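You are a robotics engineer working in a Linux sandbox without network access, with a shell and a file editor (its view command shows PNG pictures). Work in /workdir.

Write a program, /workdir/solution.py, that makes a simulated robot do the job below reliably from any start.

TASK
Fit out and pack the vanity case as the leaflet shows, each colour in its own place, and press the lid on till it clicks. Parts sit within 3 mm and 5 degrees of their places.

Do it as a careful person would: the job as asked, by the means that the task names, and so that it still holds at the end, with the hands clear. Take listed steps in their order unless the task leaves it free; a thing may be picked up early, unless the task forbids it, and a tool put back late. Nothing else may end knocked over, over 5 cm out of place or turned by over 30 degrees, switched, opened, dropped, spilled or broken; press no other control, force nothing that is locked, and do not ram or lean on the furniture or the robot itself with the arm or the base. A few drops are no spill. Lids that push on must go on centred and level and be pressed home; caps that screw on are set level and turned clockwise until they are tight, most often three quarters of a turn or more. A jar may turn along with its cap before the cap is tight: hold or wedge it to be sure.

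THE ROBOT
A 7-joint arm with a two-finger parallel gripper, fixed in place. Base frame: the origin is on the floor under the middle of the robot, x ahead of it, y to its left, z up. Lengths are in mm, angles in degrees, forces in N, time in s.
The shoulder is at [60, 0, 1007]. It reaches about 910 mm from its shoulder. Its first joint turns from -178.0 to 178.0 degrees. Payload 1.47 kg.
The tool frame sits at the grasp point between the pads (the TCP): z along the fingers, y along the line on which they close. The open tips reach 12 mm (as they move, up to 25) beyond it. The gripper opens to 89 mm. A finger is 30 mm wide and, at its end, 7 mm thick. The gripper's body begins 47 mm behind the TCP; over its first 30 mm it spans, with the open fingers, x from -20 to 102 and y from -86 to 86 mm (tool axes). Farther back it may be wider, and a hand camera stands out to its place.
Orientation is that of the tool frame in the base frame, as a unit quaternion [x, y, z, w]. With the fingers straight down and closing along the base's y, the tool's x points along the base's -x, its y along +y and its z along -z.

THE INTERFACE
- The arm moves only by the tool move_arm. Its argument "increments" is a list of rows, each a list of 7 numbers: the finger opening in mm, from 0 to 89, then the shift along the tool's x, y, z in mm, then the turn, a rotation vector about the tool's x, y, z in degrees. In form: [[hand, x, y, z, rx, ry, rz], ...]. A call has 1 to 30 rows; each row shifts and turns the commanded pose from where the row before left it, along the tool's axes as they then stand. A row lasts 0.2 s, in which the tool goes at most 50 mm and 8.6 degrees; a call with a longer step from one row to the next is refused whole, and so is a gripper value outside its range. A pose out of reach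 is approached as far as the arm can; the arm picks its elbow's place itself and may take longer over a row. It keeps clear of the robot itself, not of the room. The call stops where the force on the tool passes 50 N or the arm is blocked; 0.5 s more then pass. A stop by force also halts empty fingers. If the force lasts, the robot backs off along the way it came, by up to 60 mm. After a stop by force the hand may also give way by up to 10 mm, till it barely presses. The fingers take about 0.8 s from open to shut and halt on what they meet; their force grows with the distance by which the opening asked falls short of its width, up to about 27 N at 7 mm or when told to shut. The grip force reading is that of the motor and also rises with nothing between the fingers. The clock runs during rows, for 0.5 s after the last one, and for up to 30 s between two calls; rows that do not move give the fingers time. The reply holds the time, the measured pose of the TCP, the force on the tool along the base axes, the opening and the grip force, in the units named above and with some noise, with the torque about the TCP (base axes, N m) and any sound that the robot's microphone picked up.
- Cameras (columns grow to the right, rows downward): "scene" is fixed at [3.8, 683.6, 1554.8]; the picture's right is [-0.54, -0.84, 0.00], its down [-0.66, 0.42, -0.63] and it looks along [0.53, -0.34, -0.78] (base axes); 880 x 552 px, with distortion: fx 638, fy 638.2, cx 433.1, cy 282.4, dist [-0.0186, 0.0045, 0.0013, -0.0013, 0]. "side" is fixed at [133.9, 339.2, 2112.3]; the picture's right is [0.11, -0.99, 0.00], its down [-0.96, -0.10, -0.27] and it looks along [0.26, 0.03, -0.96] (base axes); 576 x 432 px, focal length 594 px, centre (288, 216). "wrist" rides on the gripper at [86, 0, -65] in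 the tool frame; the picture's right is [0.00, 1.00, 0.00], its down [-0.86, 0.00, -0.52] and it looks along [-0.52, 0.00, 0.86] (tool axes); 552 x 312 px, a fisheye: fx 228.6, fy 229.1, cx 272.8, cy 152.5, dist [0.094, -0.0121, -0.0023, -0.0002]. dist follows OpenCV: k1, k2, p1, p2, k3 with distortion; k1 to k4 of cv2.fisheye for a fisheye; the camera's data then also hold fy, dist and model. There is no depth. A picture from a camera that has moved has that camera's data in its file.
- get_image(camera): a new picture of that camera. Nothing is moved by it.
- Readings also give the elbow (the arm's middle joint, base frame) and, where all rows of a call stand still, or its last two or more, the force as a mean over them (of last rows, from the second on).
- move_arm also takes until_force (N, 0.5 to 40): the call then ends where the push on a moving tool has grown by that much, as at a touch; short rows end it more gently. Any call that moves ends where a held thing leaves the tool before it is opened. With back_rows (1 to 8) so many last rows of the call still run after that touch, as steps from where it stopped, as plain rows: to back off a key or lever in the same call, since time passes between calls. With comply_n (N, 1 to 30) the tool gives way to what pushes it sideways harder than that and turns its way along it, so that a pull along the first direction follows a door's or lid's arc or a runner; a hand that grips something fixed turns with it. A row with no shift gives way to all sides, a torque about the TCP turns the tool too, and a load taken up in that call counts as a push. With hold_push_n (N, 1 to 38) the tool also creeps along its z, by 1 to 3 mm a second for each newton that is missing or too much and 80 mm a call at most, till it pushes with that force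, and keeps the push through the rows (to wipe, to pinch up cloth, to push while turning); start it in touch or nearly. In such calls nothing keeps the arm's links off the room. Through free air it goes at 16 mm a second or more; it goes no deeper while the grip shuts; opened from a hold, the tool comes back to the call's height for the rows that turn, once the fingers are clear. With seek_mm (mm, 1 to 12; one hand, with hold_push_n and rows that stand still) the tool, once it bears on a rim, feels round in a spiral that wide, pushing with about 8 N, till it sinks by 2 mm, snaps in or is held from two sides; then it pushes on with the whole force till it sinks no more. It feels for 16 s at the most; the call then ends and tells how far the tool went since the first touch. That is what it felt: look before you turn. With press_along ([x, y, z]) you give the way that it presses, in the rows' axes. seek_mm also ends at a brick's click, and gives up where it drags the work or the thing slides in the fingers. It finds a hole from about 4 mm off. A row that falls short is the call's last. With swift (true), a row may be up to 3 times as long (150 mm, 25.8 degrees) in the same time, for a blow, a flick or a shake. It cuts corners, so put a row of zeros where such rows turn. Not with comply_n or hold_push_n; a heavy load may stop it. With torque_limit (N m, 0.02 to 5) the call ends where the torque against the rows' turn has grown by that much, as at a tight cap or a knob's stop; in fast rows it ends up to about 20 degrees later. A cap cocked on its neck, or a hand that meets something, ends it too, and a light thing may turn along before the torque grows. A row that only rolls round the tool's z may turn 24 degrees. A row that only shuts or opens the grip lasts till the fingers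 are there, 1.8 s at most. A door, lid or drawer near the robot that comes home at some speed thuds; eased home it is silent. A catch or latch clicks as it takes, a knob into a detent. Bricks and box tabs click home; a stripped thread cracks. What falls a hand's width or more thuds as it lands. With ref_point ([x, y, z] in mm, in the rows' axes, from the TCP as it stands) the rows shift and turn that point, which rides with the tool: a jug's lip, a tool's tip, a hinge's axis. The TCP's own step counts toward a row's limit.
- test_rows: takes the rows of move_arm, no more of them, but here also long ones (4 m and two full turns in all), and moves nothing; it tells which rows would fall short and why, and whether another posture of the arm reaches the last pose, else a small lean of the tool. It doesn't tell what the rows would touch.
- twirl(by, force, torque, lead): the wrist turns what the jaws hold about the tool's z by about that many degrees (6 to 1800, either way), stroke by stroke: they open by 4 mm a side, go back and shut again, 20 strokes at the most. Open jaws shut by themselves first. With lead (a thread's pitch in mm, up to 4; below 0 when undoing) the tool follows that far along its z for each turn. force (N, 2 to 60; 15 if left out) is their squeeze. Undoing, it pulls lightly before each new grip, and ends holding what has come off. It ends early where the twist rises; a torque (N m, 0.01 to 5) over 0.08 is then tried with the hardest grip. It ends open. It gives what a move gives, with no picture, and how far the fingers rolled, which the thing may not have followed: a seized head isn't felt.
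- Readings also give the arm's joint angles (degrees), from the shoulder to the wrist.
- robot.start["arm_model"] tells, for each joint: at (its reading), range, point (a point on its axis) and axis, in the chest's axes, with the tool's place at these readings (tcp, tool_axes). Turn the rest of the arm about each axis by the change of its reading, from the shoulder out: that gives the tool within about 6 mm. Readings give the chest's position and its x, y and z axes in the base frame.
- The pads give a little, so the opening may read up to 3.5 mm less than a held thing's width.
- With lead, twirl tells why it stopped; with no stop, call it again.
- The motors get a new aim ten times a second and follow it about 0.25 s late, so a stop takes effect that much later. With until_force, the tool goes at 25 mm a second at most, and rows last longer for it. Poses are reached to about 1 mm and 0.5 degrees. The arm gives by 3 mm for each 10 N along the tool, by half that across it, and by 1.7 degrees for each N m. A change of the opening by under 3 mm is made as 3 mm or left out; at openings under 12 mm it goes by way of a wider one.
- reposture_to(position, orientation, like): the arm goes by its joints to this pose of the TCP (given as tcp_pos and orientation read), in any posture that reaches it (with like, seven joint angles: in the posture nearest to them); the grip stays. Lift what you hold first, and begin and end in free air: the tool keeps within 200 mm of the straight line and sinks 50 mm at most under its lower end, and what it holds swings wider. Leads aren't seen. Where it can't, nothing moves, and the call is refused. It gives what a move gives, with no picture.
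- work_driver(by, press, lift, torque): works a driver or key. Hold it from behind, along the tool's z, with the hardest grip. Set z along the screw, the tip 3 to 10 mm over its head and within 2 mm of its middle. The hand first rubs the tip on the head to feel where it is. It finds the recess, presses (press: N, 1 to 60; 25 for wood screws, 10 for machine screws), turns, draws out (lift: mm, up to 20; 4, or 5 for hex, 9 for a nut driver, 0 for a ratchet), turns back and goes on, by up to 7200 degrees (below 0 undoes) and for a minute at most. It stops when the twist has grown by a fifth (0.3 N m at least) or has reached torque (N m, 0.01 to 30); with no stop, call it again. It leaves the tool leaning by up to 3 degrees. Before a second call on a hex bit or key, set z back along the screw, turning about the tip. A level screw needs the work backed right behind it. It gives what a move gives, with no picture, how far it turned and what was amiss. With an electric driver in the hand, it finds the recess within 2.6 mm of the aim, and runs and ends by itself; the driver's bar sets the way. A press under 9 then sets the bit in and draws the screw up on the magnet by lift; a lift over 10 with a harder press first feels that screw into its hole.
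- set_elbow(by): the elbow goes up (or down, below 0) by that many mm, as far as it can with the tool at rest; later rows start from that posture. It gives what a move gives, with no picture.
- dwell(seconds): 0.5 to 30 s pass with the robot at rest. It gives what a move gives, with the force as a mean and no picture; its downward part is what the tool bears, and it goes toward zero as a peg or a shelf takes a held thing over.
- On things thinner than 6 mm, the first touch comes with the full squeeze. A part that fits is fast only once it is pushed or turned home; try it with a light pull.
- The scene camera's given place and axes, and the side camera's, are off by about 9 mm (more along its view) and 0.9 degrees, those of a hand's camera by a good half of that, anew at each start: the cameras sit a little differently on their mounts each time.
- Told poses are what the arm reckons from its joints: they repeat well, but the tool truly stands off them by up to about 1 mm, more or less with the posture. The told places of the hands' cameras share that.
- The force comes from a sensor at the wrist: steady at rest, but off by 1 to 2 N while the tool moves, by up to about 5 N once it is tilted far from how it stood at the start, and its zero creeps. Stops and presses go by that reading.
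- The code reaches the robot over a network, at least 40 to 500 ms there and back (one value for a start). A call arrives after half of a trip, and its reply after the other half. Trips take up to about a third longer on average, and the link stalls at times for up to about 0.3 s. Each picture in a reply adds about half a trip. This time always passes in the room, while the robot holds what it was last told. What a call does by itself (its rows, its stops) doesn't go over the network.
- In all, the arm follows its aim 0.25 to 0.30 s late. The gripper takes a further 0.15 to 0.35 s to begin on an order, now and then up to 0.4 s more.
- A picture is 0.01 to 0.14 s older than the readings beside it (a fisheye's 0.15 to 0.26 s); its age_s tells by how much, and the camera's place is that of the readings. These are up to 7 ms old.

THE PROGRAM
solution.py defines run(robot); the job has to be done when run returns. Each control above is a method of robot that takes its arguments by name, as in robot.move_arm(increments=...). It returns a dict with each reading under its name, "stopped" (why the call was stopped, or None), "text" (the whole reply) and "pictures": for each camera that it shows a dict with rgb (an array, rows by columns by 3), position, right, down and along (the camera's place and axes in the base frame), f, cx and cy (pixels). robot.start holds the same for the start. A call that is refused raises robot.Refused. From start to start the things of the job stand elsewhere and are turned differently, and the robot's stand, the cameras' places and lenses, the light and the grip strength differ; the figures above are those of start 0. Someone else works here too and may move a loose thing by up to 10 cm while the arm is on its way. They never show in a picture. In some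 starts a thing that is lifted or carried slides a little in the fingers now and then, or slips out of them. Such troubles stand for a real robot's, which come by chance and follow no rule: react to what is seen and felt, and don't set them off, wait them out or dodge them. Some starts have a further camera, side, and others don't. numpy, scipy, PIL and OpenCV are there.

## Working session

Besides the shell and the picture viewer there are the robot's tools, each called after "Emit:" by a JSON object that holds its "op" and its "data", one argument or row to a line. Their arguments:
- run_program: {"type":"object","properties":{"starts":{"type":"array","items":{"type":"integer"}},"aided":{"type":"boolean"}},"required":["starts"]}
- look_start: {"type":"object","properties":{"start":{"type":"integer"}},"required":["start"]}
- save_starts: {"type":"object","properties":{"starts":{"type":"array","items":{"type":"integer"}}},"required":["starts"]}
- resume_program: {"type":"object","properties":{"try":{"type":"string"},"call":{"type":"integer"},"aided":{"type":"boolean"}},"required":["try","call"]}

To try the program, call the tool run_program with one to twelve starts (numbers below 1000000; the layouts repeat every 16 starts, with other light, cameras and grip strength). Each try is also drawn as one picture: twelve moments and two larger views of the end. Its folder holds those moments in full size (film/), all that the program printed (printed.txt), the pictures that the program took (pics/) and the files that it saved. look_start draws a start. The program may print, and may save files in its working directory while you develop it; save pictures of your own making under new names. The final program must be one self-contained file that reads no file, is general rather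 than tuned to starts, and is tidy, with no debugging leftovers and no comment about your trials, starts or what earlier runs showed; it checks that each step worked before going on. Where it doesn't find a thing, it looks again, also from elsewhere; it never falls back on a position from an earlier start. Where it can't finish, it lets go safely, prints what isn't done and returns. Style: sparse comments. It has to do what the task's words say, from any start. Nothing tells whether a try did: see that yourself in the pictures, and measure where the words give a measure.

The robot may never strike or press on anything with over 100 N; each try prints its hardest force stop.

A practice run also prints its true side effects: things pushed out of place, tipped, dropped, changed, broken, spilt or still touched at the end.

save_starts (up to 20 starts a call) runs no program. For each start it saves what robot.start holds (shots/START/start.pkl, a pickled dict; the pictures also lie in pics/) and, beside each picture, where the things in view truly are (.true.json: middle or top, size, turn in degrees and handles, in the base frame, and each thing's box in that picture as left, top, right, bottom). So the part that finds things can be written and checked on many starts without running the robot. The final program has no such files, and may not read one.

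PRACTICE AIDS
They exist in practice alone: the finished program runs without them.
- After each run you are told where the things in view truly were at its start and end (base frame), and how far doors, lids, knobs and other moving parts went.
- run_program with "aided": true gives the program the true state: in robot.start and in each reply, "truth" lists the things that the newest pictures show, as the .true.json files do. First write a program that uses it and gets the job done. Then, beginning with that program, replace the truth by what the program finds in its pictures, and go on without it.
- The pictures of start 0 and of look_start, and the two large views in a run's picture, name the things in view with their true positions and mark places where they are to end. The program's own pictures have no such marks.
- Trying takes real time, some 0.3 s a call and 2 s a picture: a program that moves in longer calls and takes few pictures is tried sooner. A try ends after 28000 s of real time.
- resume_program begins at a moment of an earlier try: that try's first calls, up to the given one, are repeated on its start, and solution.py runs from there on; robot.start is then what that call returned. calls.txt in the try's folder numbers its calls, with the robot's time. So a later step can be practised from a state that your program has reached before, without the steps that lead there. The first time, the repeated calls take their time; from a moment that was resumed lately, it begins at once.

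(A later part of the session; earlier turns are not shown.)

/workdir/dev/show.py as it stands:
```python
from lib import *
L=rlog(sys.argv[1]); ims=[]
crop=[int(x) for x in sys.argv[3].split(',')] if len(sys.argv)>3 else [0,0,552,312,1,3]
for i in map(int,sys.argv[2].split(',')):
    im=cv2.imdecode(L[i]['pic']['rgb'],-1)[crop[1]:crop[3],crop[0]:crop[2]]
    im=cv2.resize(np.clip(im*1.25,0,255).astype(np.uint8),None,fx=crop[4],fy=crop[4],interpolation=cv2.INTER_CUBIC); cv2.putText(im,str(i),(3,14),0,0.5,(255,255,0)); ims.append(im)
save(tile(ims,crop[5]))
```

Emit:
{"op": "run_program", "data": {
  "starts": [128,130,134,135,137,138,139],
  "aided": true
}}

```text
start 128: the program ran to its end; ended at 925 s after 462 calls; force stops 0; side effects: none; picture: runs/031_start128/film.png
truly, at the start (base frame, mm): long divider middle [549.0, 336.0, 778.0], turned -45.0 degrees; short divider middle [465.0, 363.0, 778.0], turned -45.0 degrees; short divider middle [576.0, 253.0, 778.0], turned -45.0 degrees; red mini polish bottle middle [344.0, 457.0, 785.0], turned -35.0 degrees; purple mini polish bottle middle [301.0, 584.0, 785.0], turned 46.0 degrees; teal mini polish bottle middle [366.0, 559.0, 785.0], turned 15.0 degrees; green travel pot middle [465.0, 283.0, 782.0], turned -152.0 degrees; blue travel pot middle [235.0, 503.0, 782.0], turned 58.0 degrees; yellow travel pot middle [402.0, 337.0, 782.0], turned 87.0 degrees; lift-out tray middle [473.0, 617.0, 775.0], turned -45.0 degrees; black square lipstick middle [648.0, 131.0, 768.0], turned -47.0 degrees; orange square lipstick middle [688.0, 210.0, 768.0], turned 3.0 degrees; silver square lipstick middle [582.0, 109.0, 750.0], turned -61.0 degrees; bronzer compact middle [742.0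, 56.0, 766.0], turned 39.0 degrees; vanity case lid middle [829.0, 261.0, 793.0], turned -45.0 degrees
truly, at the end (base frame, mm): long divider middle [633.0, 421.0, 783.0], turned -45.0 degrees; short divider middle [608.0, 446.0, 783.0], turned 45.0 degrees; short divider middle [657.0, 396.0, 783.0], turned 45.0 degrees; red mini polish bottle middle [608.0, 495.0, 790.0], turned 62.0 degrees; purple mini polish bottle middle [657.0, 447.0, 790.0], turned 100.0 degrees; teal mini polish bottle middle [707.0, 396.0, 790.0], turned 56.0 degrees; green travel pot middle [558.0, 445.0, 787.0], turned -162.0 degrees; blue travel pot middle [607.0, 396.0, 787.0], turned 50.0 degrees; yellow travel pot middle [658.0, 346.0, 787.0], turned 73.0 degrees; lift-out tray middle [632.0, 421.0, 837.0], turned -45.0 degrees; black square lipstick middle [626.0, 487.0, 834.0], turned -44.0 degrees; orange square lipstick middle [595.0, 456.0, 834.0], turned -45.0 degrees; silver square lipstick middle [564.0, 426.0, 834.0], turned -45.0 degrees; bronzer compact middle [672.0, 382.0, 832.0], turned 92.0 degrees; vanity case lid middle [633.0, 421.0, 863.0], turned -45.0 degrees; vanity case middle [633.0, 421.0, 793.0], turned -45.0 degrees
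The case is packed and its lid has clicked home.

start 130: the program ran to its end; ended at 1010 s after 476 calls; force stops 0; side effects: none; picture: runs/031_start130/film.png
truly, at the start (base frame, mm): long divider middle [584.0, 160.0, 778.0], turned -45.0 degrees; short divider middle [501.0, 187.0, 778.0], turned -45.0 degrees; short divider middle [611.0, 76.0, 778.0], turned -45.0 degrees; red mini polish bottle middle [397.0, 215.0, 785.0], turned 128.0 degrees; purple mini polish bottle middle [304.0, 261.0, 767.0], turned -49.0 degrees; teal mini polish bottle middle [436.0, 178.0, 785.0], turned 147.0 degrees; green travel pot middle [489.0, 141.0, 782.0], turned 114.0 degrees; blue travel pot middle [363.0, 408.0, 782.0], turned 165.0 degrees; yellow travel pot middle [459.0, 323.0, 782.0], turned 65.0 degrees; lift-out tray middle [509.0, 440.0, 775.0], turned -45.0 degrees; black square lipstick middle [692.0, -84.0, 768.0], turned -100.0 degrees; orange square lipstick middle [734.0, 24.0, 768.0], turned 13.0 degrees; silver square lipstick middle [571.0, -26.0, 750.0], turned 130.0 degrees; bronzer compact middle [793.0, -131.0, 766.0], turned 87.0 degrees; vanity case lid middle [865.0, 84.0, 793.0], turned -45.0 degrees
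truly, at the end (base frame, mm): long divider middle [668.0, 244.0, 783.0], turned -45.0 degrees; short divider middle [643.0, 269.0, 783.0], turned 45.0 degrees; short divider middle [693.0, 219.0, 783.0], turned 45.0 degrees; red mini polish bottle middle [643.0, 318.0, 790.0], turned 153.0 degrees; purple mini polish bottle middle [692.0, 269.0, 790.0], turned -26.0 degrees; teal mini polish bottle middle [743.0, 218.0, 790.0], turned 102.0 degrees; green travel pot middle [594.0, 269.0, 787.0], turned -170.0 degrees; blue travel pot middle [643.0, 219.0, 787.0], turned 35.0 degrees; yellow travel pot middle [692.0, 170.0, 787.0], turned 17.0 degrees; lift-out tray middle [668.0, 244.0, 837.0], turned -45.0 degrees; black square lipstick middle [663.0, 311.0, 834.0], turned -45.0 degrees; orange square lipstick middle [631.0, 279.0, 834.0], turned -45.0 degrees; silver square lipstick middle [600.0, 248.0, 834.0], turned -45.0 degrees; bronzer compact middle [707.0, 205.0, 832.0], turned 134.0 degrees; vanity case lid middle [668.0, 244.0, 863.0], turned -45.0 degrees; vanity case middle [668.0, 244.0, 793.0], turned -45.0 degrees
The case is packed and its lid has clicked home.

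start 134: the program ran to its end; ended at 1231 s after 588 calls; force stops 0; side effects: none; picture: runs/031_start134/film.png
truly, at the start (base frame, mm): long divider middle [372.0, 230.0, 778.0], turned -45.0 degrees; short divider middle [289.0, 257.0, 778.0], turned -45.0 degrees; short divider middle [399.0, 147.0, 778.0], turned -45.0 degrees; red mini polish bottle middle [20.0, 407.0, 767.0], turned -92.0 degrees; purple mini polish bottle middle [100.0, 373.0, 785.0], turned -167.0 degrees; teal mini polish bottle middle [186.0, 415.0, 785.0], turned 164.0 degrees; green travel pot middle [219.0, 264.0, 782.0], turned -46.0 degrees; blue travel pot middle [44.0, 483.0, 759.0], turned -136.0 degrees; yellow travel pot middle [296.0, 172.0, 782.0], turned -18.0 degrees; lift-out tray middle [296.0, 511.0, 775.0], turned -45.0 degrees; black square lipstick middle [356.0, 106.0, 768.0], turned -145.0 degrees; orange square lipstick middle [548.0, 52.0, 768.0], turned 65.0 degrees; silver square lipstick middle [541.0, -134.0, 750.0], turned 136.0 degrees; bronzer compact middle [597.0, -9.0, 766.0], turned -160.0 degrees; vanity case lid middle [752.0, 123.0, 789.0], turned -133.0 degrees; purple pyjama shorts middle [109.0, 796.0, 773.0], its own corners (two of the hem, then the upper outer ends) [[69.0, 771.0, 741.0], [167.0, 686.0, 741.0], [241.0, 760.0, 746.0], [154.0, 883.0, 742.0]], the middle of its top edge [177.0, 757.0, 741.0], 18% lying open
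truly, at the end (base frame, mm): long divider middle [457.0, 314.0, 783.0], turned -45.0 degrees; short divider middle [432.0, 339.0, 783.0], turned -135.0 degrees; short divider middle [482.0, 289.0, 783.0], turned 45.0 degrees; red mini polish bottle middle [432.0, 388.0, 790.0], turned -134.0 degrees; purple mini polish bottle middle [482.0, 339.0, 790.0], turned 176.0 degrees; teal mini polish bottle middle [530.0, 288.0, 790.0], turned 121.0 degrees; green travel pot middle [383.0, 339.0, 787.0], turned -77.0 degrees; blue travel pot middle [432.0, 288.0, 787.0], turned 48.0 degrees; yellow travel pot middle [482.0, 239.0, 787.0], turned 29.0 degrees; lift-out tray middle [457.0, 314.0, 837.0], turned -45.0 degrees; black square lipstick middle [357.0, 106.0, 768.0], turned -145.0 degrees; orange square lipstick middle [548.0, 51.0, 768.0], turned 65.0 degrees; silver square lipstick middle [420.0, 178.0, 775.0], turned -144.0 degrees; bronzer compact middle [597.0, -9.0, 766.0], turned -160.0 degrees; vanity case lid middle [752.0, 123.0, 789.0], turned -133.0 degrees; vanity case work board middle [414.0, 273.0, 755.0], turned -45.0 degrees
silver lipstick: the arm stopped: out of reach
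silver lipstick: the arm stopped: out of reach
silver lipstick: the fingers did not close on it as planned
silver lipstick: the fingers did not close on it as planned
silver lipstick: the fingers did not close on it as planned
silver lipstick: the fingers did not close on it as planned
silver lipstick: the fingers did not close on it as planned
silver lipstick: the fingers did not close on it as planned
silver lipstick: the fingers did not close on it as planned
silver lipstick: the fingers did not close on it as planned
silver lipstick: the fingers did not close on it as planned
silver lipstick: the fingers did not close on it as planned
silver lipstick: the fingers did not close on it as planned
silver lipstick: the fingers did not close on it as planned
silver lipstick: the fingers did not close on it as planned
silver lipstick: the fingers did not close on it as planned
silver lipstick: the fingers did not close on it as planned
Stopped: the silver lipstick could not be put in its place
Not done: silver lipstick, orange lipstick, black lipstick, compact, lid

start 135: the program ran to its end; ended at 1025 s after 507 calls; force stops 0; side effects: none; picture: runs/031_start135/film.png
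truly, at the start (base frame, mm): long divider middle [549.0, 195.0, 778.0], turned -45.0 degrees; short divider middle [465.0, 222.0, 778.0], turned -45.0 degrees; short divider middle [576.0, 112.0, 778.0], turned -45.0 degrees; red mini polish bottle middle [431.0, 135.0, 767.0], turned 121.0 degrees; purple mini polish bottle middle [354.0, 368.0, 785.0], turned 134.0 degrees; teal mini polish bottle middle [313.0, 472.0, 785.0], turned -85.0 degrees; green travel pot middle [452.0, 293.0, 782.0], turned 134.0 degrees; blue travel pot middle [197.0, 415.0, 760.0], turned -133.0 degrees; yellow travel pot middle [366.0, 286.0, 782.0], turned -69.0 degrees; lift-out tray middle [473.0, 476.0, 775.0], turned -45.0 degrees; black square lipstick middle [624.0, -80.0, 750.0], turned 135.0 degrees; orange square lipstick middle [738.0, -147.0, 764.0], turned -40.0 degrees; silver square lipstick middle [727.0, 44.0, 768.0], turned 109.0 degrees; bronzer compact middle [781.0, -86.0, 766.0], turned -13.0 degrees; vanity case lid middle [829.0, 119.0, 793.0], turned -45.0 degrees; purple pyjama shorts middle [286.0, 760.0, 773.0], its own corners (two of the hem, then the upper outer ends) [[246.0, 736.0, 741.0], [344.0, 650.0, 741.0], [417.0, 725.0, 746.0], [331.0, 848.0, 742.0]], the middle of its top edge [354.0, 721.0, 741.0], 18% lying open
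truly, at the end (base frame, mm): long divider middle [633.0, 280.0, 783.0], turned -45.0 degrees; short divider middle [609.0, 304.0, 783.0], turned 45.0 degrees; short divider middle [658.0, 255.0, 783.0], turned 45.0 degrees; red mini polish bottle middle [609.0, 354.0, 790.0], turned 76.0 degrees; purple mini polish bottle middle [658.0, 304.0, 790.0], turned 102.0 degrees; teal mini polish bottle middle [708.0, 254.0, 790.0], turned 19.0 degrees; green travel pot middle [559.0, 304.0, 787.0], turned 79.0 degrees; blue travel pot middle [609.0, 254.0, 787.0], turned 28.0 degrees; yellow travel pot middle [659.0, 204.0, 787.0], turned -14.0 degrees; lift-out tray middle [634.0, 280.0, 837.0], turned -45.0 degrees; black square lipstick middle [629.0, 349.0, 834.0], turned -45.0 degrees; orange square lipstick middle [599.0, 316.0, 834.0], turned -45.0 degrees; silver square lipstick middle [566.0, 285.0, 834.0], turned -45.0 degrees; bronzer compact middle [674.0, 240.0, 832.0], turned -39.0 degrees; vanity case lid middle [633.0, 279.0, 863.0], turned -45.0 degrees; vanity case middle [633.0, 279.0, 793.0], turned -45.0 degrees
lid: the arm stopped: stopped in row 7: the held thing left the tool; the commanded pose is now the measured one
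The case is packed and its lid has clicked home.

start 137: the program ran to its end; ended at 1005 s after 492 calls; force stops 0; side effects: none; picture: runs/031_start137/film.png
truly, at the start (base frame, mm): long divider middle [549.0, 195.0, 778.0], turned -45.0 degrees; short divider middle [465.0, 222.0, 778.0], turned -45.0 degrees; short divider middle [576.0, 112.0, 778.0], turned -45.0 degrees; red mini polish bottle middle [413.0, 218.0, 785.0], turned 64.0 degrees; purple mini polish bottle middle [477.0, 132.0, 785.0], turned -135.0 degrees; teal mini polish bottle middle [297.0, 295.0, 785.0], turned -176.0 degrees; green travel pot middle [257.0, 482.0, 759.0], turned -134.0 degrees; blue travel pot middle [189.0, 417.0, 759.0], turned 46.0 degrees; yellow travel pot middle [406.0, 346.0, 782.0], turned 10.0 degrees; lift-out tray middle [473.0, 476.0, 775.0], turned -45.0 degrees; black square lipstick middle [614.0, -12.0, 768.0], turned 49.0 degrees; orange square lipstick middle [675.0, -133.0, 750.0], turned -42.0 degrees; silver square lipstick middle [720.0, 44.0, 768.0], turned 134.0 degrees; bronzer compact middle [533.0, 65.0, 766.0], turned -10.0 degrees; vanity case lid middle [829.0, 119.0, 793.0], turned -45.0 degrees; vanity case work board middle [591.0, 237.0, 755.0], turned -45.0 degrees
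truly, at the end (base frame, mm): long divider middle [633.0, 279.0, 783.0], turned -45.0 degrees; short divider middle [609.0, 305.0, 783.0], turned 45.0 degrees; short divider middle [657.0, 254.0, 783.0], turned 45.0 degrees; red mini polish bottle middle [609.0, 354.0, 790.0], turned 40.0 degrees; purple mini polish bottle middle [657.0, 304.0, 790.0], turned -168.0 degrees; teal mini polish bottle middle [708.0, 256.0, 790.0], turned -65.0 degrees; green travel pot middle [558.0, 304.0, 787.0], turned -6.0 degrees; blue travel pot middle [609.0, 255.0, 787.0], turned -146.0 degrees; yellow travel pot middle [658.0, 205.0, 787.0], turned -24.0 degrees; lift-out tray middle [633.0, 280.0, 837.0], turned -45.0 degrees; black square lipstick middle [628.0, 348.0, 834.0], turned -45.0 degrees; orange square lipstick middle [596.0, 316.0, 834.0], turned -45.0 degrees; silver square lipstick middle [565.0, 285.0, 834.0], turned -45.0 degrees; bronzer compact middle [672.0, 239.0, 832.0], turned 147.0 degrees; vanity case lid middle [633.0, 280.0, 863.0], turned -45.0 degrees; vanity case middle [633.0, 280.0, 793.0], turned -45.0 degrees
The case is packed and its lid has clicked home.

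start 138: the program ran to its end; ended at 1074 s after 510 calls; force stops 0; side effects: none; picture: runs/031_start138/film.png
truly, at the start (base frame, mm): long divider middle [549.0, 266.0, 778.0], turned -45.0 degrees; short divider middle [465.0, 293.0, 778.0], turned -45.0 degrees; short divider middle [576.0, 182.0, 778.0], turned -45.0 degrees; red mini polish bottle middle [527.0, 514.0, 785.0], turned 31.0 degrees; purple mini polish bottle middle [383.0, 296.0, 785.0], turned -176.0 degrees; teal mini polish bottle middle [319.0, 510.0, 785.0], turned -45.0 degrees; green travel pot middle [371.0, 376.0, 782.0], turned -1.0 degrees; blue travel pot middle [478.0, 468.0, 782.0], turned 99.0 degrees; yellow travel pot middle [271.0, 391.0, 782.0], turned -64.0 degrees; lift-out tray middle [432.0, 613.0, 775.0], turned -138.0 degrees; black square lipstick middle [681.0, 163.0, 768.0], turned 127.0 degrees; orange square lipstick middle [717.0, -50.0, 768.0], turned -66.0 degrees; silver square lipstick middle [548.0, 64.0, 750.0], turned 133.0 degrees; bronzer compact middle [670.0, 36.0, 766.0], turned -132.0 degrees; vanity case lid middle [829.0, 190.0, 793.0], turned -45.0 degrees; vanity case work board middle [591.0, 308.0, 755.0], turned -45.0 degrees
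truly, at the end (base frame, mm): long divider middle [633.0, 350.0, 783.0], turned -45.0 degrees; short divider middle [608.0, 375.0, 783.0], turned 45.0 degrees; short divider middle [657.0, 326.0, 783.0], turned 45.0 degrees; red mini polish bottle middle [607.0, 425.0, 790.0], turned 56.0 degrees; purple mini polish bottle middle [656.0, 376.0, 790.0], turned 52.0 degrees; teal mini polish bottle middle [707.0, 326.0, 790.0], turned -5.0 degrees; green travel pot middle [560.0, 375.0, 787.0], turned 18.0 degrees; blue travel pot middle [609.0, 327.0, 787.0], turned -152.0 degrees; yellow travel pot middle [656.0, 275.0, 787.0], turned -103.0 degrees; lift-out tray middle [633.0, 350.0, 837.0], turned -45.0 degrees; black square lipstick middle [627.0, 419.0, 834.0], turned -44.0 degrees; orange square lipstick middle [596.0, 386.0, 834.0], turned -45.0 degrees; silver square lipstick middle [565.0, 355.0, 834.0], turned -45.0 degrees; bronzer compact middle [671.0, 312.0, 832.0], turned 150.0 degrees; vanity case lid middle [633.0, 350.0, 863.0], turned -44.0 degrees; vanity case middle [633.0, 350.0, 793.0], turned -45.0 degrees
purple bottle: the fingers did not close on it as planned
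green pot: the arm stopped: stopped in row 8: the held thing left the tool; the commanded pose is now the measured one
The case is packed and its lid has clicked home.

start 139: the program ran to its end; ended at 969 s after 462 calls; force stops 0; side effects: none; picture: runs/031_start139/film.png
truly, at the start (base frame, mm): long divider middle [513.0, 301.0, 778.0], turned -45.0 degrees; short divider middle [430.0, 328.0, 778.0], turned -45.0 degrees; short divider middle [540.0, 218.0, 778.0], turned -45.0 degrees; red mini polish bottle middle [415.0, 245.0, 785.0], turned -31.0 degrees; purple mini polish bottle middle [370.0, 487.0, 785.0], turned 120.0 degrees; teal mini polish bottle middle [228.0, 484.0, 785.0], turned 168.0 degrees; green travel pot middle [277.0, 529.0, 782.0], turned -14.0 degrees; blue travel pot middle [392.0, 305.0, 782.0], turned 169.0 degrees; yellow travel pot middle [316.0, 419.0, 782.0], turned -96.0 degrees; lift-out tray middle [438.0, 582.0, 775.0], turned -45.0 degrees; black square lipstick middle [690.0, -28.0, 768.0], turned -49.0 degrees; orange square lipstick middle [467.0, 216.0, 768.0], turned 51.0 degrees; silver square lipstick middle [518.0, 111.0, 750.0], turned 134.0 degrees; bronzer compact middle [656.0, 136.0, 766.0], turned -4.0 degrees; vanity case lid middle [852.0, 177.0, 793.0], turned 128.0 degrees
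truly, at the end (base frame, mm): long divider middle [597.0, 387.0, 783.0], turned -45.0 degrees; short divider middle [572.0, 411.0, 783.0], turned -135.0 degrees; short divider middle [622.0, 361.0, 783.0], turned 45.0 degrees; red mini polish bottle middle [573.0, 460.0, 790.0], turned -80.0 degrees; purple mini polish bottle middle [621.0, 410.0, 790.0], turned 96.0 degrees; teal mini polish bottle middle [671.0, 361.0, 790.0], turned 160.0 degrees; green travel pot middle [523.0, 411.0, 787.0], turned -115.0 degrees; blue travel pot middle [573.0, 362.0, 787.0], turned 148.0 degrees; yellow travel pot middle [622.0, 313.0, 787.0], turned 5.0 degrees; lift-out tray middle [596.0, 386.0, 837.0], turned -45.0 degrees; black square lipstick middle [592.0, 453.0, 834.0], turned -45.0 degrees; orange square lipstick middle [559.0, 424.0, 834.0], turned -45.0 degrees; silver square lipstick middle [529.0, 391.0, 834.0], turned -45.0 degrees; bronzer compact middle [636.0, 347.0, 832.0], turned 80.0 degrees; vanity case lid middle [597.0, 386.0, 863.0], turned 135.0 degrees; vanity case middle [597.0, 386.0, 793.0], turned -45.0 degrees
orange lipstick: the fingers did not close on it as planned
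The case is packed and its lid has clicked home.
```

```bash
cd /workdir; sed -n '/plan.*/,$p' runs/031_start134/notes.txt | awk '/tray: in place/{f=1} f' | head -60 | cut -c1-230; for s in 128 130 135 137 138 139; do echo == $s; grep " roll " runs/031_start$s/notes.txt | grep -v "\[0. 0. 0.\]" | cut -c1-120; grep "inspect.*lipstick" runs/031_start$s/notes.txt | awk '{printf "%s:%s ", $4,$NF}'; echo; done
```

```text
 712.3 p68  PRINT tray: in place
 712.3 p68  plan 14.55 (3 4.92 6.64 89 83)
 722.7 p69  recheck silver lipstick 0.85 0.45 50 2.26 err [ 0.4 -0.8  1.3] yaw 1 tilt 90
 722.7 p69  ends silver lipstick 0.00
 731.6 p69  take silver lipstick 74.10 [-0.3  -0.03  0.18] [1.6 0.3 0.9] [-20.  28. -14. 125.  80.  56.  36.]
 731.6 p70  in hand 1.27 1.27 0.57 111 [ 0.38 -0.02 -0.22] [-0.   -0.04  0.  ] 74.10 err [-0.4 -1.3  1.3] yaw 1 tilt 90
 738.9 p70  REPLY None None 74.10 [379.  121.9 918.2] True
 744.2 p70  PRINT silver lipstick: the arm stopped: out of reach
 745.5 p70  REPLY None None 74.10 [379.1 121.6 918.2] True
 748.0 p70  PRINT silver lipstick: the arm stopped: out of reach
 761.5 p70  contorted [ -1.  -32.5  39.9 171.  139.6  11.4 -28.4]
 769.2 p70  straightened [ 22.7  -5.4  -1.8 101.3  -0.3  84.    0.4]
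 775.5 p72  locate silver lipstick [1.34 1.33 1.33] err [ 0.5 -1.2 -0.5] yaw -0 tilt 92
 775.5 p72  ends silver lipstick -1.26
 775.5 p72  plan inf None
 775.5 p72  plan 0.81 (0 0.04 0.76 38 29)
 775.5 p72  plan 3.43 (0.30 0.00 3.13 38 24)
 785.0 p73  recheck silver lipstick 1.36 0.75 102 0.40 err [ 0.6 -1.5 -0.4] yaw 0 tilt 92
 785.0 p73  ends silver lipstick 0.00
 792.8 p73  take silver lipstick 20.10 [-0.81 -0.   -0.02] [0.2 0.1 0.7] [ 13.   7.  14. 140.  -2.  36.  -4.]
 792.8 p74  in hand 0.07 0.52 0.45 8 [13.9  -0.   -0.04] [-0.    0.02 -0.  ] 20.10 err [ -3.2 -14.2  -0.4] yaw 0 tilt 90
 794.9 p74  PRINT silver lipstick: the fingers did not close on it as planned
 807.0 p76  locate silver lipstick [1.45] err [ 0.2 -0.4 -0. ] yaw 0 tilt 92
 807.0 p76  ends silver lipstick -1.44
 807.0 p76  plan inf None
 807.0 p76  plan 0.81 (0 0.05 0.76 38 29)
 807.0 p76  plan 3.43 (0.30 0.00 3.13 38 24)
 814.3 p77  recheck silver lipstick 1.40 0.80 102 0.82 err [ 0.2 -0.2 -0. ] yaw 1 tilt 92
 814.3 p77  ends silver lipstick 0.00
 822.2 p77  take silver lipstick 20.10 [-0.86 -0.13 -0.1 ] [0.6 0.  0.5] [  2.   8.  25. 140.  -6.  37.  -1.]
 822.2 p78  in hand 0.08 0.08 0.00 0 [-0. -0.  0.] [0. 0. 0.] 20.10 err [-0.1  0.1  0.2] yaw 0 tilt 91
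 824.5 p78  PRINT silver lipstick: the fingers did not close on it as planned
 836.7 p80  locate silver lipstick [1.44] err [ 0.4 -0.6 -0.4] yaw -0 tilt 92
 836.7 p80  ends silver lipstick -1.47
 836.7 p80  plan inf None
 836.7 p80  plan 0.88 (0 0.11 0.77 38 29)
 836.7 p80  plan 3.43 (0.30 0.00 3.13 38 24)
 843.6 p81  recheck silver lipstick 1.35 0.77 102 0.83 err [ 0.5 -0.2 -0.4] yaw 0 tilt 92
 843.6 p81  ends silver lipstick 0.00
 851.6 p81  take silver lipstick 20.10 [-0.07 -0.32  0.09] [0.5 0.2 0.2] [-10.   9.  36. 140.  -9.  37.   0.]
 851.6 p82  in hand 0.09 0.53 0.44 15 [21.78  0.   -0.09] [-0.    0.06  0.  ] 20.10 err [ -4.8 -22.2  -0.4] yaw -0 tilt 89
 853.9 p82  PRINT silver lipstick: the fingers did not close on it as planned
 866.0 p84  locate silver lipstick [1.46] err [ 0.2 -1.2 -0.5] yaw -1 tilt 92
 866.0 p84  ends silver lipstick -1.51
 866.0 p84  plan inf None
 866.0 p84  plan 0.95 (0 0.18 0.77 38 29)
 866.0 p84  plan 3.43 (0.30 0.00 3.13 38 24)
 873.5 p85  recheck silver lipstick 1.33 0.75 102 0.65 err [ 0.1 -0.9 -0.5] yaw 0 tilt 92
 873.5 p85  ends silver lipstick 0.00
 881.4 p85  take silver lipstick 20.10 [-0.14 -0.21  0.39] [0.5 0.4 0.9] [-24.  12.  51. 139. -15.  38.   4.]
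 881.4 p86  in hand 0.07 0.07 0.00 0 [0. 0. 0.] [ 0.  0. -0.] 20.10 err [-0.1 -0.9 -0.4] yaw -0 tilt 88
 883.5 p86  PRINT silver lipstick: the fingers did not close on it as planned
 895.6 p88  locate silver lipstick [1.43] err [ 0.5 -0.9 -0.7] yaw -0 tilt 92
 895.6 p88  ends silver lipstick -1.47
 895.6 p88  plan inf None
 895.6 p88  plan 1.06 (0 0.29 0.77 38 29)
 895.6 p88  plan 3.43 (0.30 0.00 3.13 38 24)
 902.8 p89  recheck silver lipstick 1.32 0.75 101 0.67 err [ 0.5 -0.8 -0.7] yaw 1 tilt 92
 902.8 p89  ends silver lipstick 0.00
 910.7 p89  take silver lipstick 20.10 [-0.24  0.59 -0.19] [0.9 0.6 1.1] [-34.  16.  60. 138. -21.  40.   8.]
== 128
  45.8 p10  roll silver lipstick [  0.   -26.96   0.  ] -7.73 -0.96
silver:0 orange:0 black:0 orange:0 
== 130
  48.1 p10  roll silver lipstick [  0.   -30.46   0.  ] -7.45 1.00
silver:0 orange:0 black:0 black:0 
== 135
  45.2 p10  roll orange lipstick [10.72  0.    0.  ] 6.09 -0.04
  45.2 p10  roll black lipstick [  0.   -30.18   0.  ] -9.39 1.00
silver:0 orange:0 black:0 
== 137
  46.3 p10  roll orange lipstick [  0.   -32.94   0.  ] -7.86 -1.00
silver:0 orange:0 black:0 
== 138
  48.0 p10  roll silver lipstick [  0.   -32.36   0.  ] -8.06 1.00
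silver:0 orange:0 black:0 
== 139
  47.8 p10  roll silver lipstick [  0.   -20.99   0.  ] -7.63 1.00
silver:0 orange:0 black:0 
```

```bash
cd /workdir/dev; export OMP_NUM_THREADS=1; python3 show.py 031_start134 69,70,71,72,77,78 0,0,552,312,1,3; sed -n 1,240p ../src/b2_view.py
```

```text
# ---------------------------------------------------------------- seeing

MIX = np.float32([[0.35, 0.45, 0.2], [1.2, -1.2, 0], [0.5, 0.5, -1]]).T


def tone(rgb):
    """Log brightness and two log colour ratios, so that light and shade only shift the first."""
    return np.log(np.asarray(rgb, np.float32) + 6) @ MIX


def sample(image, uv, nearest=False):
    flat = uv.reshape(-1, 2).astype(np.float32)
    padded = np.concatenate([flat, np.zeros((-len(flat) % 256, 2), np.float32)]).reshape(-1, 256, 2)
    if not len(flat):
        return np.zeros(uv.shape[:-1] + image.shape[2:], image.dtype)
    values = cv2.remap(image, padded, None, cv2.INTER_NEAREST if nearest else cv2.INTER_LINEAR)
    return values.reshape(-1, *image.shape[2:])[:len(flat)].reshape(uv.shape[:-1] + image.shape[2:])


class View:
    def __init__(self, picture, tool=None, opening=None):
        u, _, vt = np.linalg.svd(np.column_stack([picture["right"], picture["down"], picture["along"]]))
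        self.T = self.told = pose(picture["position"], u @ vt)
        self.focal = np.float32([picture["f"], picture.get("fy", picture["f"])])
        self.centre = np.float32([picture["cx"], picture["cy"]])
        self.fisheye = picture.get("model") == "fisheye"
        self.k = [float(k) for k in picture["dist"]] if self.fisheye else None
        self.rgb = cv2.GaussianBlur(np.float32(picture["rgb"])[..., :3], (0, 0), 0.6)
        self.tool, self.opening = tool, opening
        self.maps = {}
        self.mount(np.zeros(6))
        self.balance()

    def balance(self, cast=None):
        """Takes the camera's colour cast (if not given, the picture's own) and its brightness out of the tones."""
        tones = tone(self.rgb)
        values = tones[::3, ::3][self.open()[::3, ::3] > 0]
        self.cast = np.median(values[:, 1:], axis=0) if cast is None else cast
        grey = values[np.linalg.norm(values[:, 1:] - self.cast, axis=1) < 0.12]
        self.tones = tones - np.float32([np.median((grey if len(grey) > 300 else values)[:, 0]), *self.cast])
        self.maps = {"open": self.open()}

    def mount(self, error):
        self.T = self.told @ pose(error[:3], rot(error[3:]))
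        self.eye = self.T[:3, 3]
        self.maps.pop("open", None)

    def move(self, motion):
        self.T = motion @ self.T
        self.eye = self.T[:3, 3]

    def bend(self, t):
        k, s = self.k, t * t
        return 1 + s * (k[0] + s * (k[1] + s * (k[2] + s * k[3])))

    def project(self, points):
        q = (points - self.eye.astype(points.dtype)) @ self.T[:3, :3].astype(points.dtype)
        if self.fisheye:
            r = np.hypot(q[..., 0], q[..., 1]) + 1e-6
            t = np.minimum(np.arctan2(r, q[..., 2]), 1.6)
            scale = t * self.bend(t) / r
        else:
            scale = 1 / np.maximum(q[..., 2], 1)
        return q[..., :2] * scale[..., None] * self.focal + self.centre

    def rays(self, uv):
        m = (np.asarray(uv, float) - self.centre) / self.focal
        d = np.linalg.norm(m, axis=-1, keepdims=True) + 1e-9
        t = np.arctan(d)
        for _ in range(8 * self.fisheye):
            t = d / self.bend(t)
        return np.concatenate([m * np.sin(t) / d, np.cos(t)], -1) @ self.T[:3, :3].T

    def on_level(self, uv, z):
        rays = self.rays(uv)
        return self.eye + rays * ((z - self.eye[2]) / np.minimum(rays[..., 2], -0.05))[..., None]

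    def open(self):
        """1 where the picture shows the room, not the fingers or the lens's border."""
        if "open" not in self.maps:
            mask = np.zeros(self.rgb.shape[:2], np.uint8)
            mask[3:-3, 3:-3] = 1
            if self.fisheye:
                rows, columns = np.indices(mask.shape)
                mask[np.hypot(columns - self.centre[0], rows - self.centre[1]) > 1.13 * self.focal[0]] = 0
            if self.tool is not None:
                hand = hand_solid(self.opening, whole=False).at(self.tool)
                hand.half = hand.half + 1.2
                for k in range(len(hand)):
                    uv = self.project(hand[[k]].creases(12, every=True)[0])
                    corners = apply(pose(hand.middle[k], hand.axes[k]), hand.half[k] * list(itertools.product((-1, 1), repeat=3)))
                    cv2.fillConvexPoly(mask, cv2.convexHull(np.int32(np.vstack([uv, self.project(corners)]))), 0)
            self.maps["open"] = cv2.erode(mask, np.ones((3, 3), np.uint8))
        return self.maps["open"]

    def likeness(self, paint):
        """0 to 1 for each pixel: how well it matches a paint in some light."""
        if paint not in self.maps:
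            light, colour = TONES[paint][0], TONES[paint][1:]
            strength = np.linalg.norm(colour)
            share = np.clip(self.tones[..., 1:] @ colour / strength ** 2, 0.65, 1.5)
            off = ((self.tones[..., 1:] - share[..., None] * colour) ** 2).sum(2) / (0.05 + 0.09 * strength) ** 2
            low, high = (-0.75 if paint == "silver" else -0.45, 2) if paint in PALE else (-2, 0.3) if paint == "black" else (-0.95, 0.7)
            level = self.tones[..., 0] - light
            like = np.exp(-0.5 * (off + ((level - np.clip(level, low, high)) / 0.15) ** 2))
            if paint == "gold":
                bump = self.standing_out(2, 9)
                like = np.maximum(like, np.clip((bump - 0.08) / 0.2, 0, 0.8) * (self.standing_out(1, 9) < 0.6 * bump) * (level > -0.8))
            self.maps[paint] = np.float32(like)
        return self.maps[paint]

    def standing_out(self, channel, width):
        """How far a tone rises above its surroundings in patches under that many pixels wide."""
        return cv2.morphologyEx(cv2.GaussianBlur(self.tones[..., channel], (0, 0), 0.7), cv2.MORPH_TOPHAT, np.ones((width, width)))

    def grain(self):
        """Edge strength times the cosine and sine of twice the edge's angle."""
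        if "grain" not in self.maps:
            gx, gy = (cv2.Sobel(self.tones, cv2.CV_32F, k, 1 - k) / 8 for k in (1, 0))
            xx, yy, xy = (gx * gx).sum(2), (gy * gy).sum(2), (gx * gy).sum(2)
            field = np.dstack([xx - yy, 2 * xy]) / (xx + yy + 0.003)[..., None]
            self.maps["grain"] = cv2.GaussianBlur(field, (0, 0), 0.9)
        return self.maps["grain"]

    def shows(self, point):
        return bool(sample(self.open(), self.project(point[None]), nearest=True)[0])


class Edges:
    """The edges of a thing that one view should show, and the contrast expected across each."""

    def __init__(self, view, thing, T, world):
        self.view = view
        solid = thing.solid.at(T)
        distance = np.linalg.norm(thing.centre(T) - view.eye)
        spacing = max(2.5 * distance / view.focal[0], thing.size.max() / 45)
        P, tangent, _, _, pieces = solid.creases(spacing, view.eye)
        uv = view.project(P)
        keep = sample(view.open(), uv, nearest=True) > 0
        P, tangent, uv, smooth = P[keep], tangent[keep], uv[keep], solid.edges[pieces[keep]] == "outline"
        self.points = self.tangents = self.contrast = np.zeros((0, 3))
        if not keep.any():
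            return
        scene = solid + self.in_sight(world, thing.centre(T), np.linalg.norm(thing.size) / 2)
        depth = np.linalg.norm(P - view.eye, axis=1)
        run = view.project(P + tangent) - uv
        keep = (scene.cast(view.eye, unit(P - view.eye), 0.15)[0] > depth - 0.5) \
            & (np.linalg.norm(run, axis=1) * depth > 0.3 * view.focal[0])
        P, tangent, uv, depth, smooth = P[keep], tangent[keep], uv[keep], depth[keep], smooth[keep]
        across = unit(run[keep][:, ::-1] * [-1, 1])
        if not keep.any():
            return
        sides = []
        for s in (-1, 1):
            far, piece, normal = scene.cast(view.eye, view.rays(uv + s * 0.9 * across))
            look = np.array([TONES[p] for p in scene.paint[piece]])
            look[:, 0] += 0.5 * (normal[:, 2] - 1) - 0.25 * (far > depth + 4)
            look[far > 1e4] = TONES["board"]
            sides.append((look, piece < len(solid), far < depth - 8, scene.paint[piece]))
        contrast = sides[1][0] - sides[0][0]
        keep = (np.linalg.norm(contrast, axis=1) > 0.12) & (sides[0][1] | sides[1][1]) & ~sides[0][2] & ~sides[1][2]
        keep &= ~(smooth & (sides[0][3] == sides[1][3]))
        self.points, self.tangents, self.contrast = apply(inv(T), P[keep]), tangent[keep] @ T[:3, :3], contrast[keep]

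    def in_sight(self, world, centre, radius):
        ray = unit(centre - self.view.eye)
        line = self.view.eye + np.arange(20, np.linalg.norm(centre - self.view.eye) + 150, 15)[:, None] * ray
        return world[world.distances(line).min(0) < radius + 10]

    def match(self, T, reach):
        """Finds each edge in the picture, about reach pixels from where T puts it."""
        P = apply(T, self.points)
        uv = self.view.project(P)
        run = unit(self.view.project(P + self.tangents @ T[:3, :3].T) - uv)
        self.across = run[:, ::-1] * [-1, 1]
        ticks = np.arange(-int(4 * reach) - 5, int(4 * reach) + 6) / 2
        line = uv[:, None] + ticks[:, None] * self.across[:, None]
        profile = sum(sample(self.view.rgb, line + s * run[:, None]) for s in (-1, 0, 1)) / 3
        level = profile[:, np.abs(ticks) <= reach + 1].mean(1, keepdims=True) + 10
        step, ticks = (profile[:, 4:] - profile[:, :-4]) / level @ MIX, ticks[2:-2]
        colour = np.linalg.norm(self.contrast[:, 1:], axis=1, keepdims=True)
        trust = colour ** 2 / (colour ** 2 + 0.06)
        light = np.where(np.abs(self.contrast[:, :1]) > 0.2, step[..., 0] * np.sign(self.contrast[:, :1]), np.abs(step[..., 0]))
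        response = trust * np.einsum("nsk,nk->ns", step[..., 1:], unit(self.contrast[:, 1:])) + (1 - 0.75 * trust) * light
        response *= sample(self.view.open(), line[:, 2:-2], nearest=True)
        a, b, c = response[:, :-2], response[:, 1:-1], response[:, 2:]
        strength = np.where((b > a) & (b >= c) & (b > 0), b * b / (b * b + 0.006), 0)
        offset = ticks[1:-1] + 0.25 * np.clip((a - c) / np.minimum(a - 2 * b + c, -1e-6), -1, 1)
        best = np.arange(len(P)), (strength * np.abs(b) ** 0.5 * np.exp(-0.5 * (offset / reach) ** 2)).argmax(1)
        self.found, self.strength = uv + offset[best][:, None] * self.across, strength[best]
        self.support = (strength * np.exp(-0.5 * (offset / 0.8) ** 2)).max(1)

    def linearise(self, T, scale):
        """Weighted misfits in pixels, their gradients by the points' places, and those places."""
        P = apply(T, self.points)
        misfit = ((self.view.project(P + 0.1 * np.eye(4, 3)[:, None]) - self.found) * self.across).sum(2)
        weight = np.sqrt(self.strength) / (1 + (misfit[3] / scale) ** 2)
        return misfit[3] * weight, (misfit[:3] - misfit[3]).T / 0.1 * weight[:, None], P


FREE = (50, 50, 50, 30, 30, 30)
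LEVEL = (50, 50, 0.4, 0.1, 0.1, 30)
PIXEL_NOISE = 1.5


class Fit:
    """A thing's pose from its edges. give holds how far it may shift (mm) and turn (degrees) along axes."""

    def __init__(self, thing, T, views, world, give=FREE, axes=np.eye(3), about=None, reaches=(4, 2.5, 1.5, 1, 1)):
        self.T, self.quality, self.count, start = T, 0.0, 0, T
        hinge = apply(inv(T), thing.centre(T) if about is None else about)
        stiffness = np.kron(np.eye(2), axes.T) / np.array(give)[:, None]
        listed = None
        for reach in reaches:
            if listed is None or mismatch(thing, self.T, listed, whole=True) > 1.2:
                listed = self.T
                self.edges = [e for e in (Edges(view, thing, self.T, world) for view in views) if len(e.points) > 3]
            if not self.edges:
                return
            for edges in self.edges:
                edges.match(self.T, reach)
            for _ in range(3):
                pivot = apply(self.T, hinge)
                drift = np.concatenate([pivot - apply(start, hinge), rotvec(self.T @ inv(start))])
                rows, misfits = [stiffness], [stiffness @ drift]
                for edges in self.edges:
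                    misfit, gradient, P = edges.linearise(self.T, reach)
                    rows.append(np.hstack([gradient, np.radians(np.cross(P - pivot, gradient))]) / PIXEL_NOISE)
                    misfits.append(misfit / PIXEL_NOISE)
                J = np.vstack(rows)
                step = -np.linalg.solve(J.T @ J, J.T @ np.concatenate(misfits))
                self.T = shifted(turned(self.T, step[3:], pivot), step[:3])
        for edges in self.edges:
            edges.match(self.T, 1)
        support = np.concatenate([edges.support for edges in self.edges])
        self.count = len(support)
        self.quality = support.sum() / (self.count + 5)
        self.doubt = np.sqrt(np.diag(np.linalg.inv(J.T @ J)))
```

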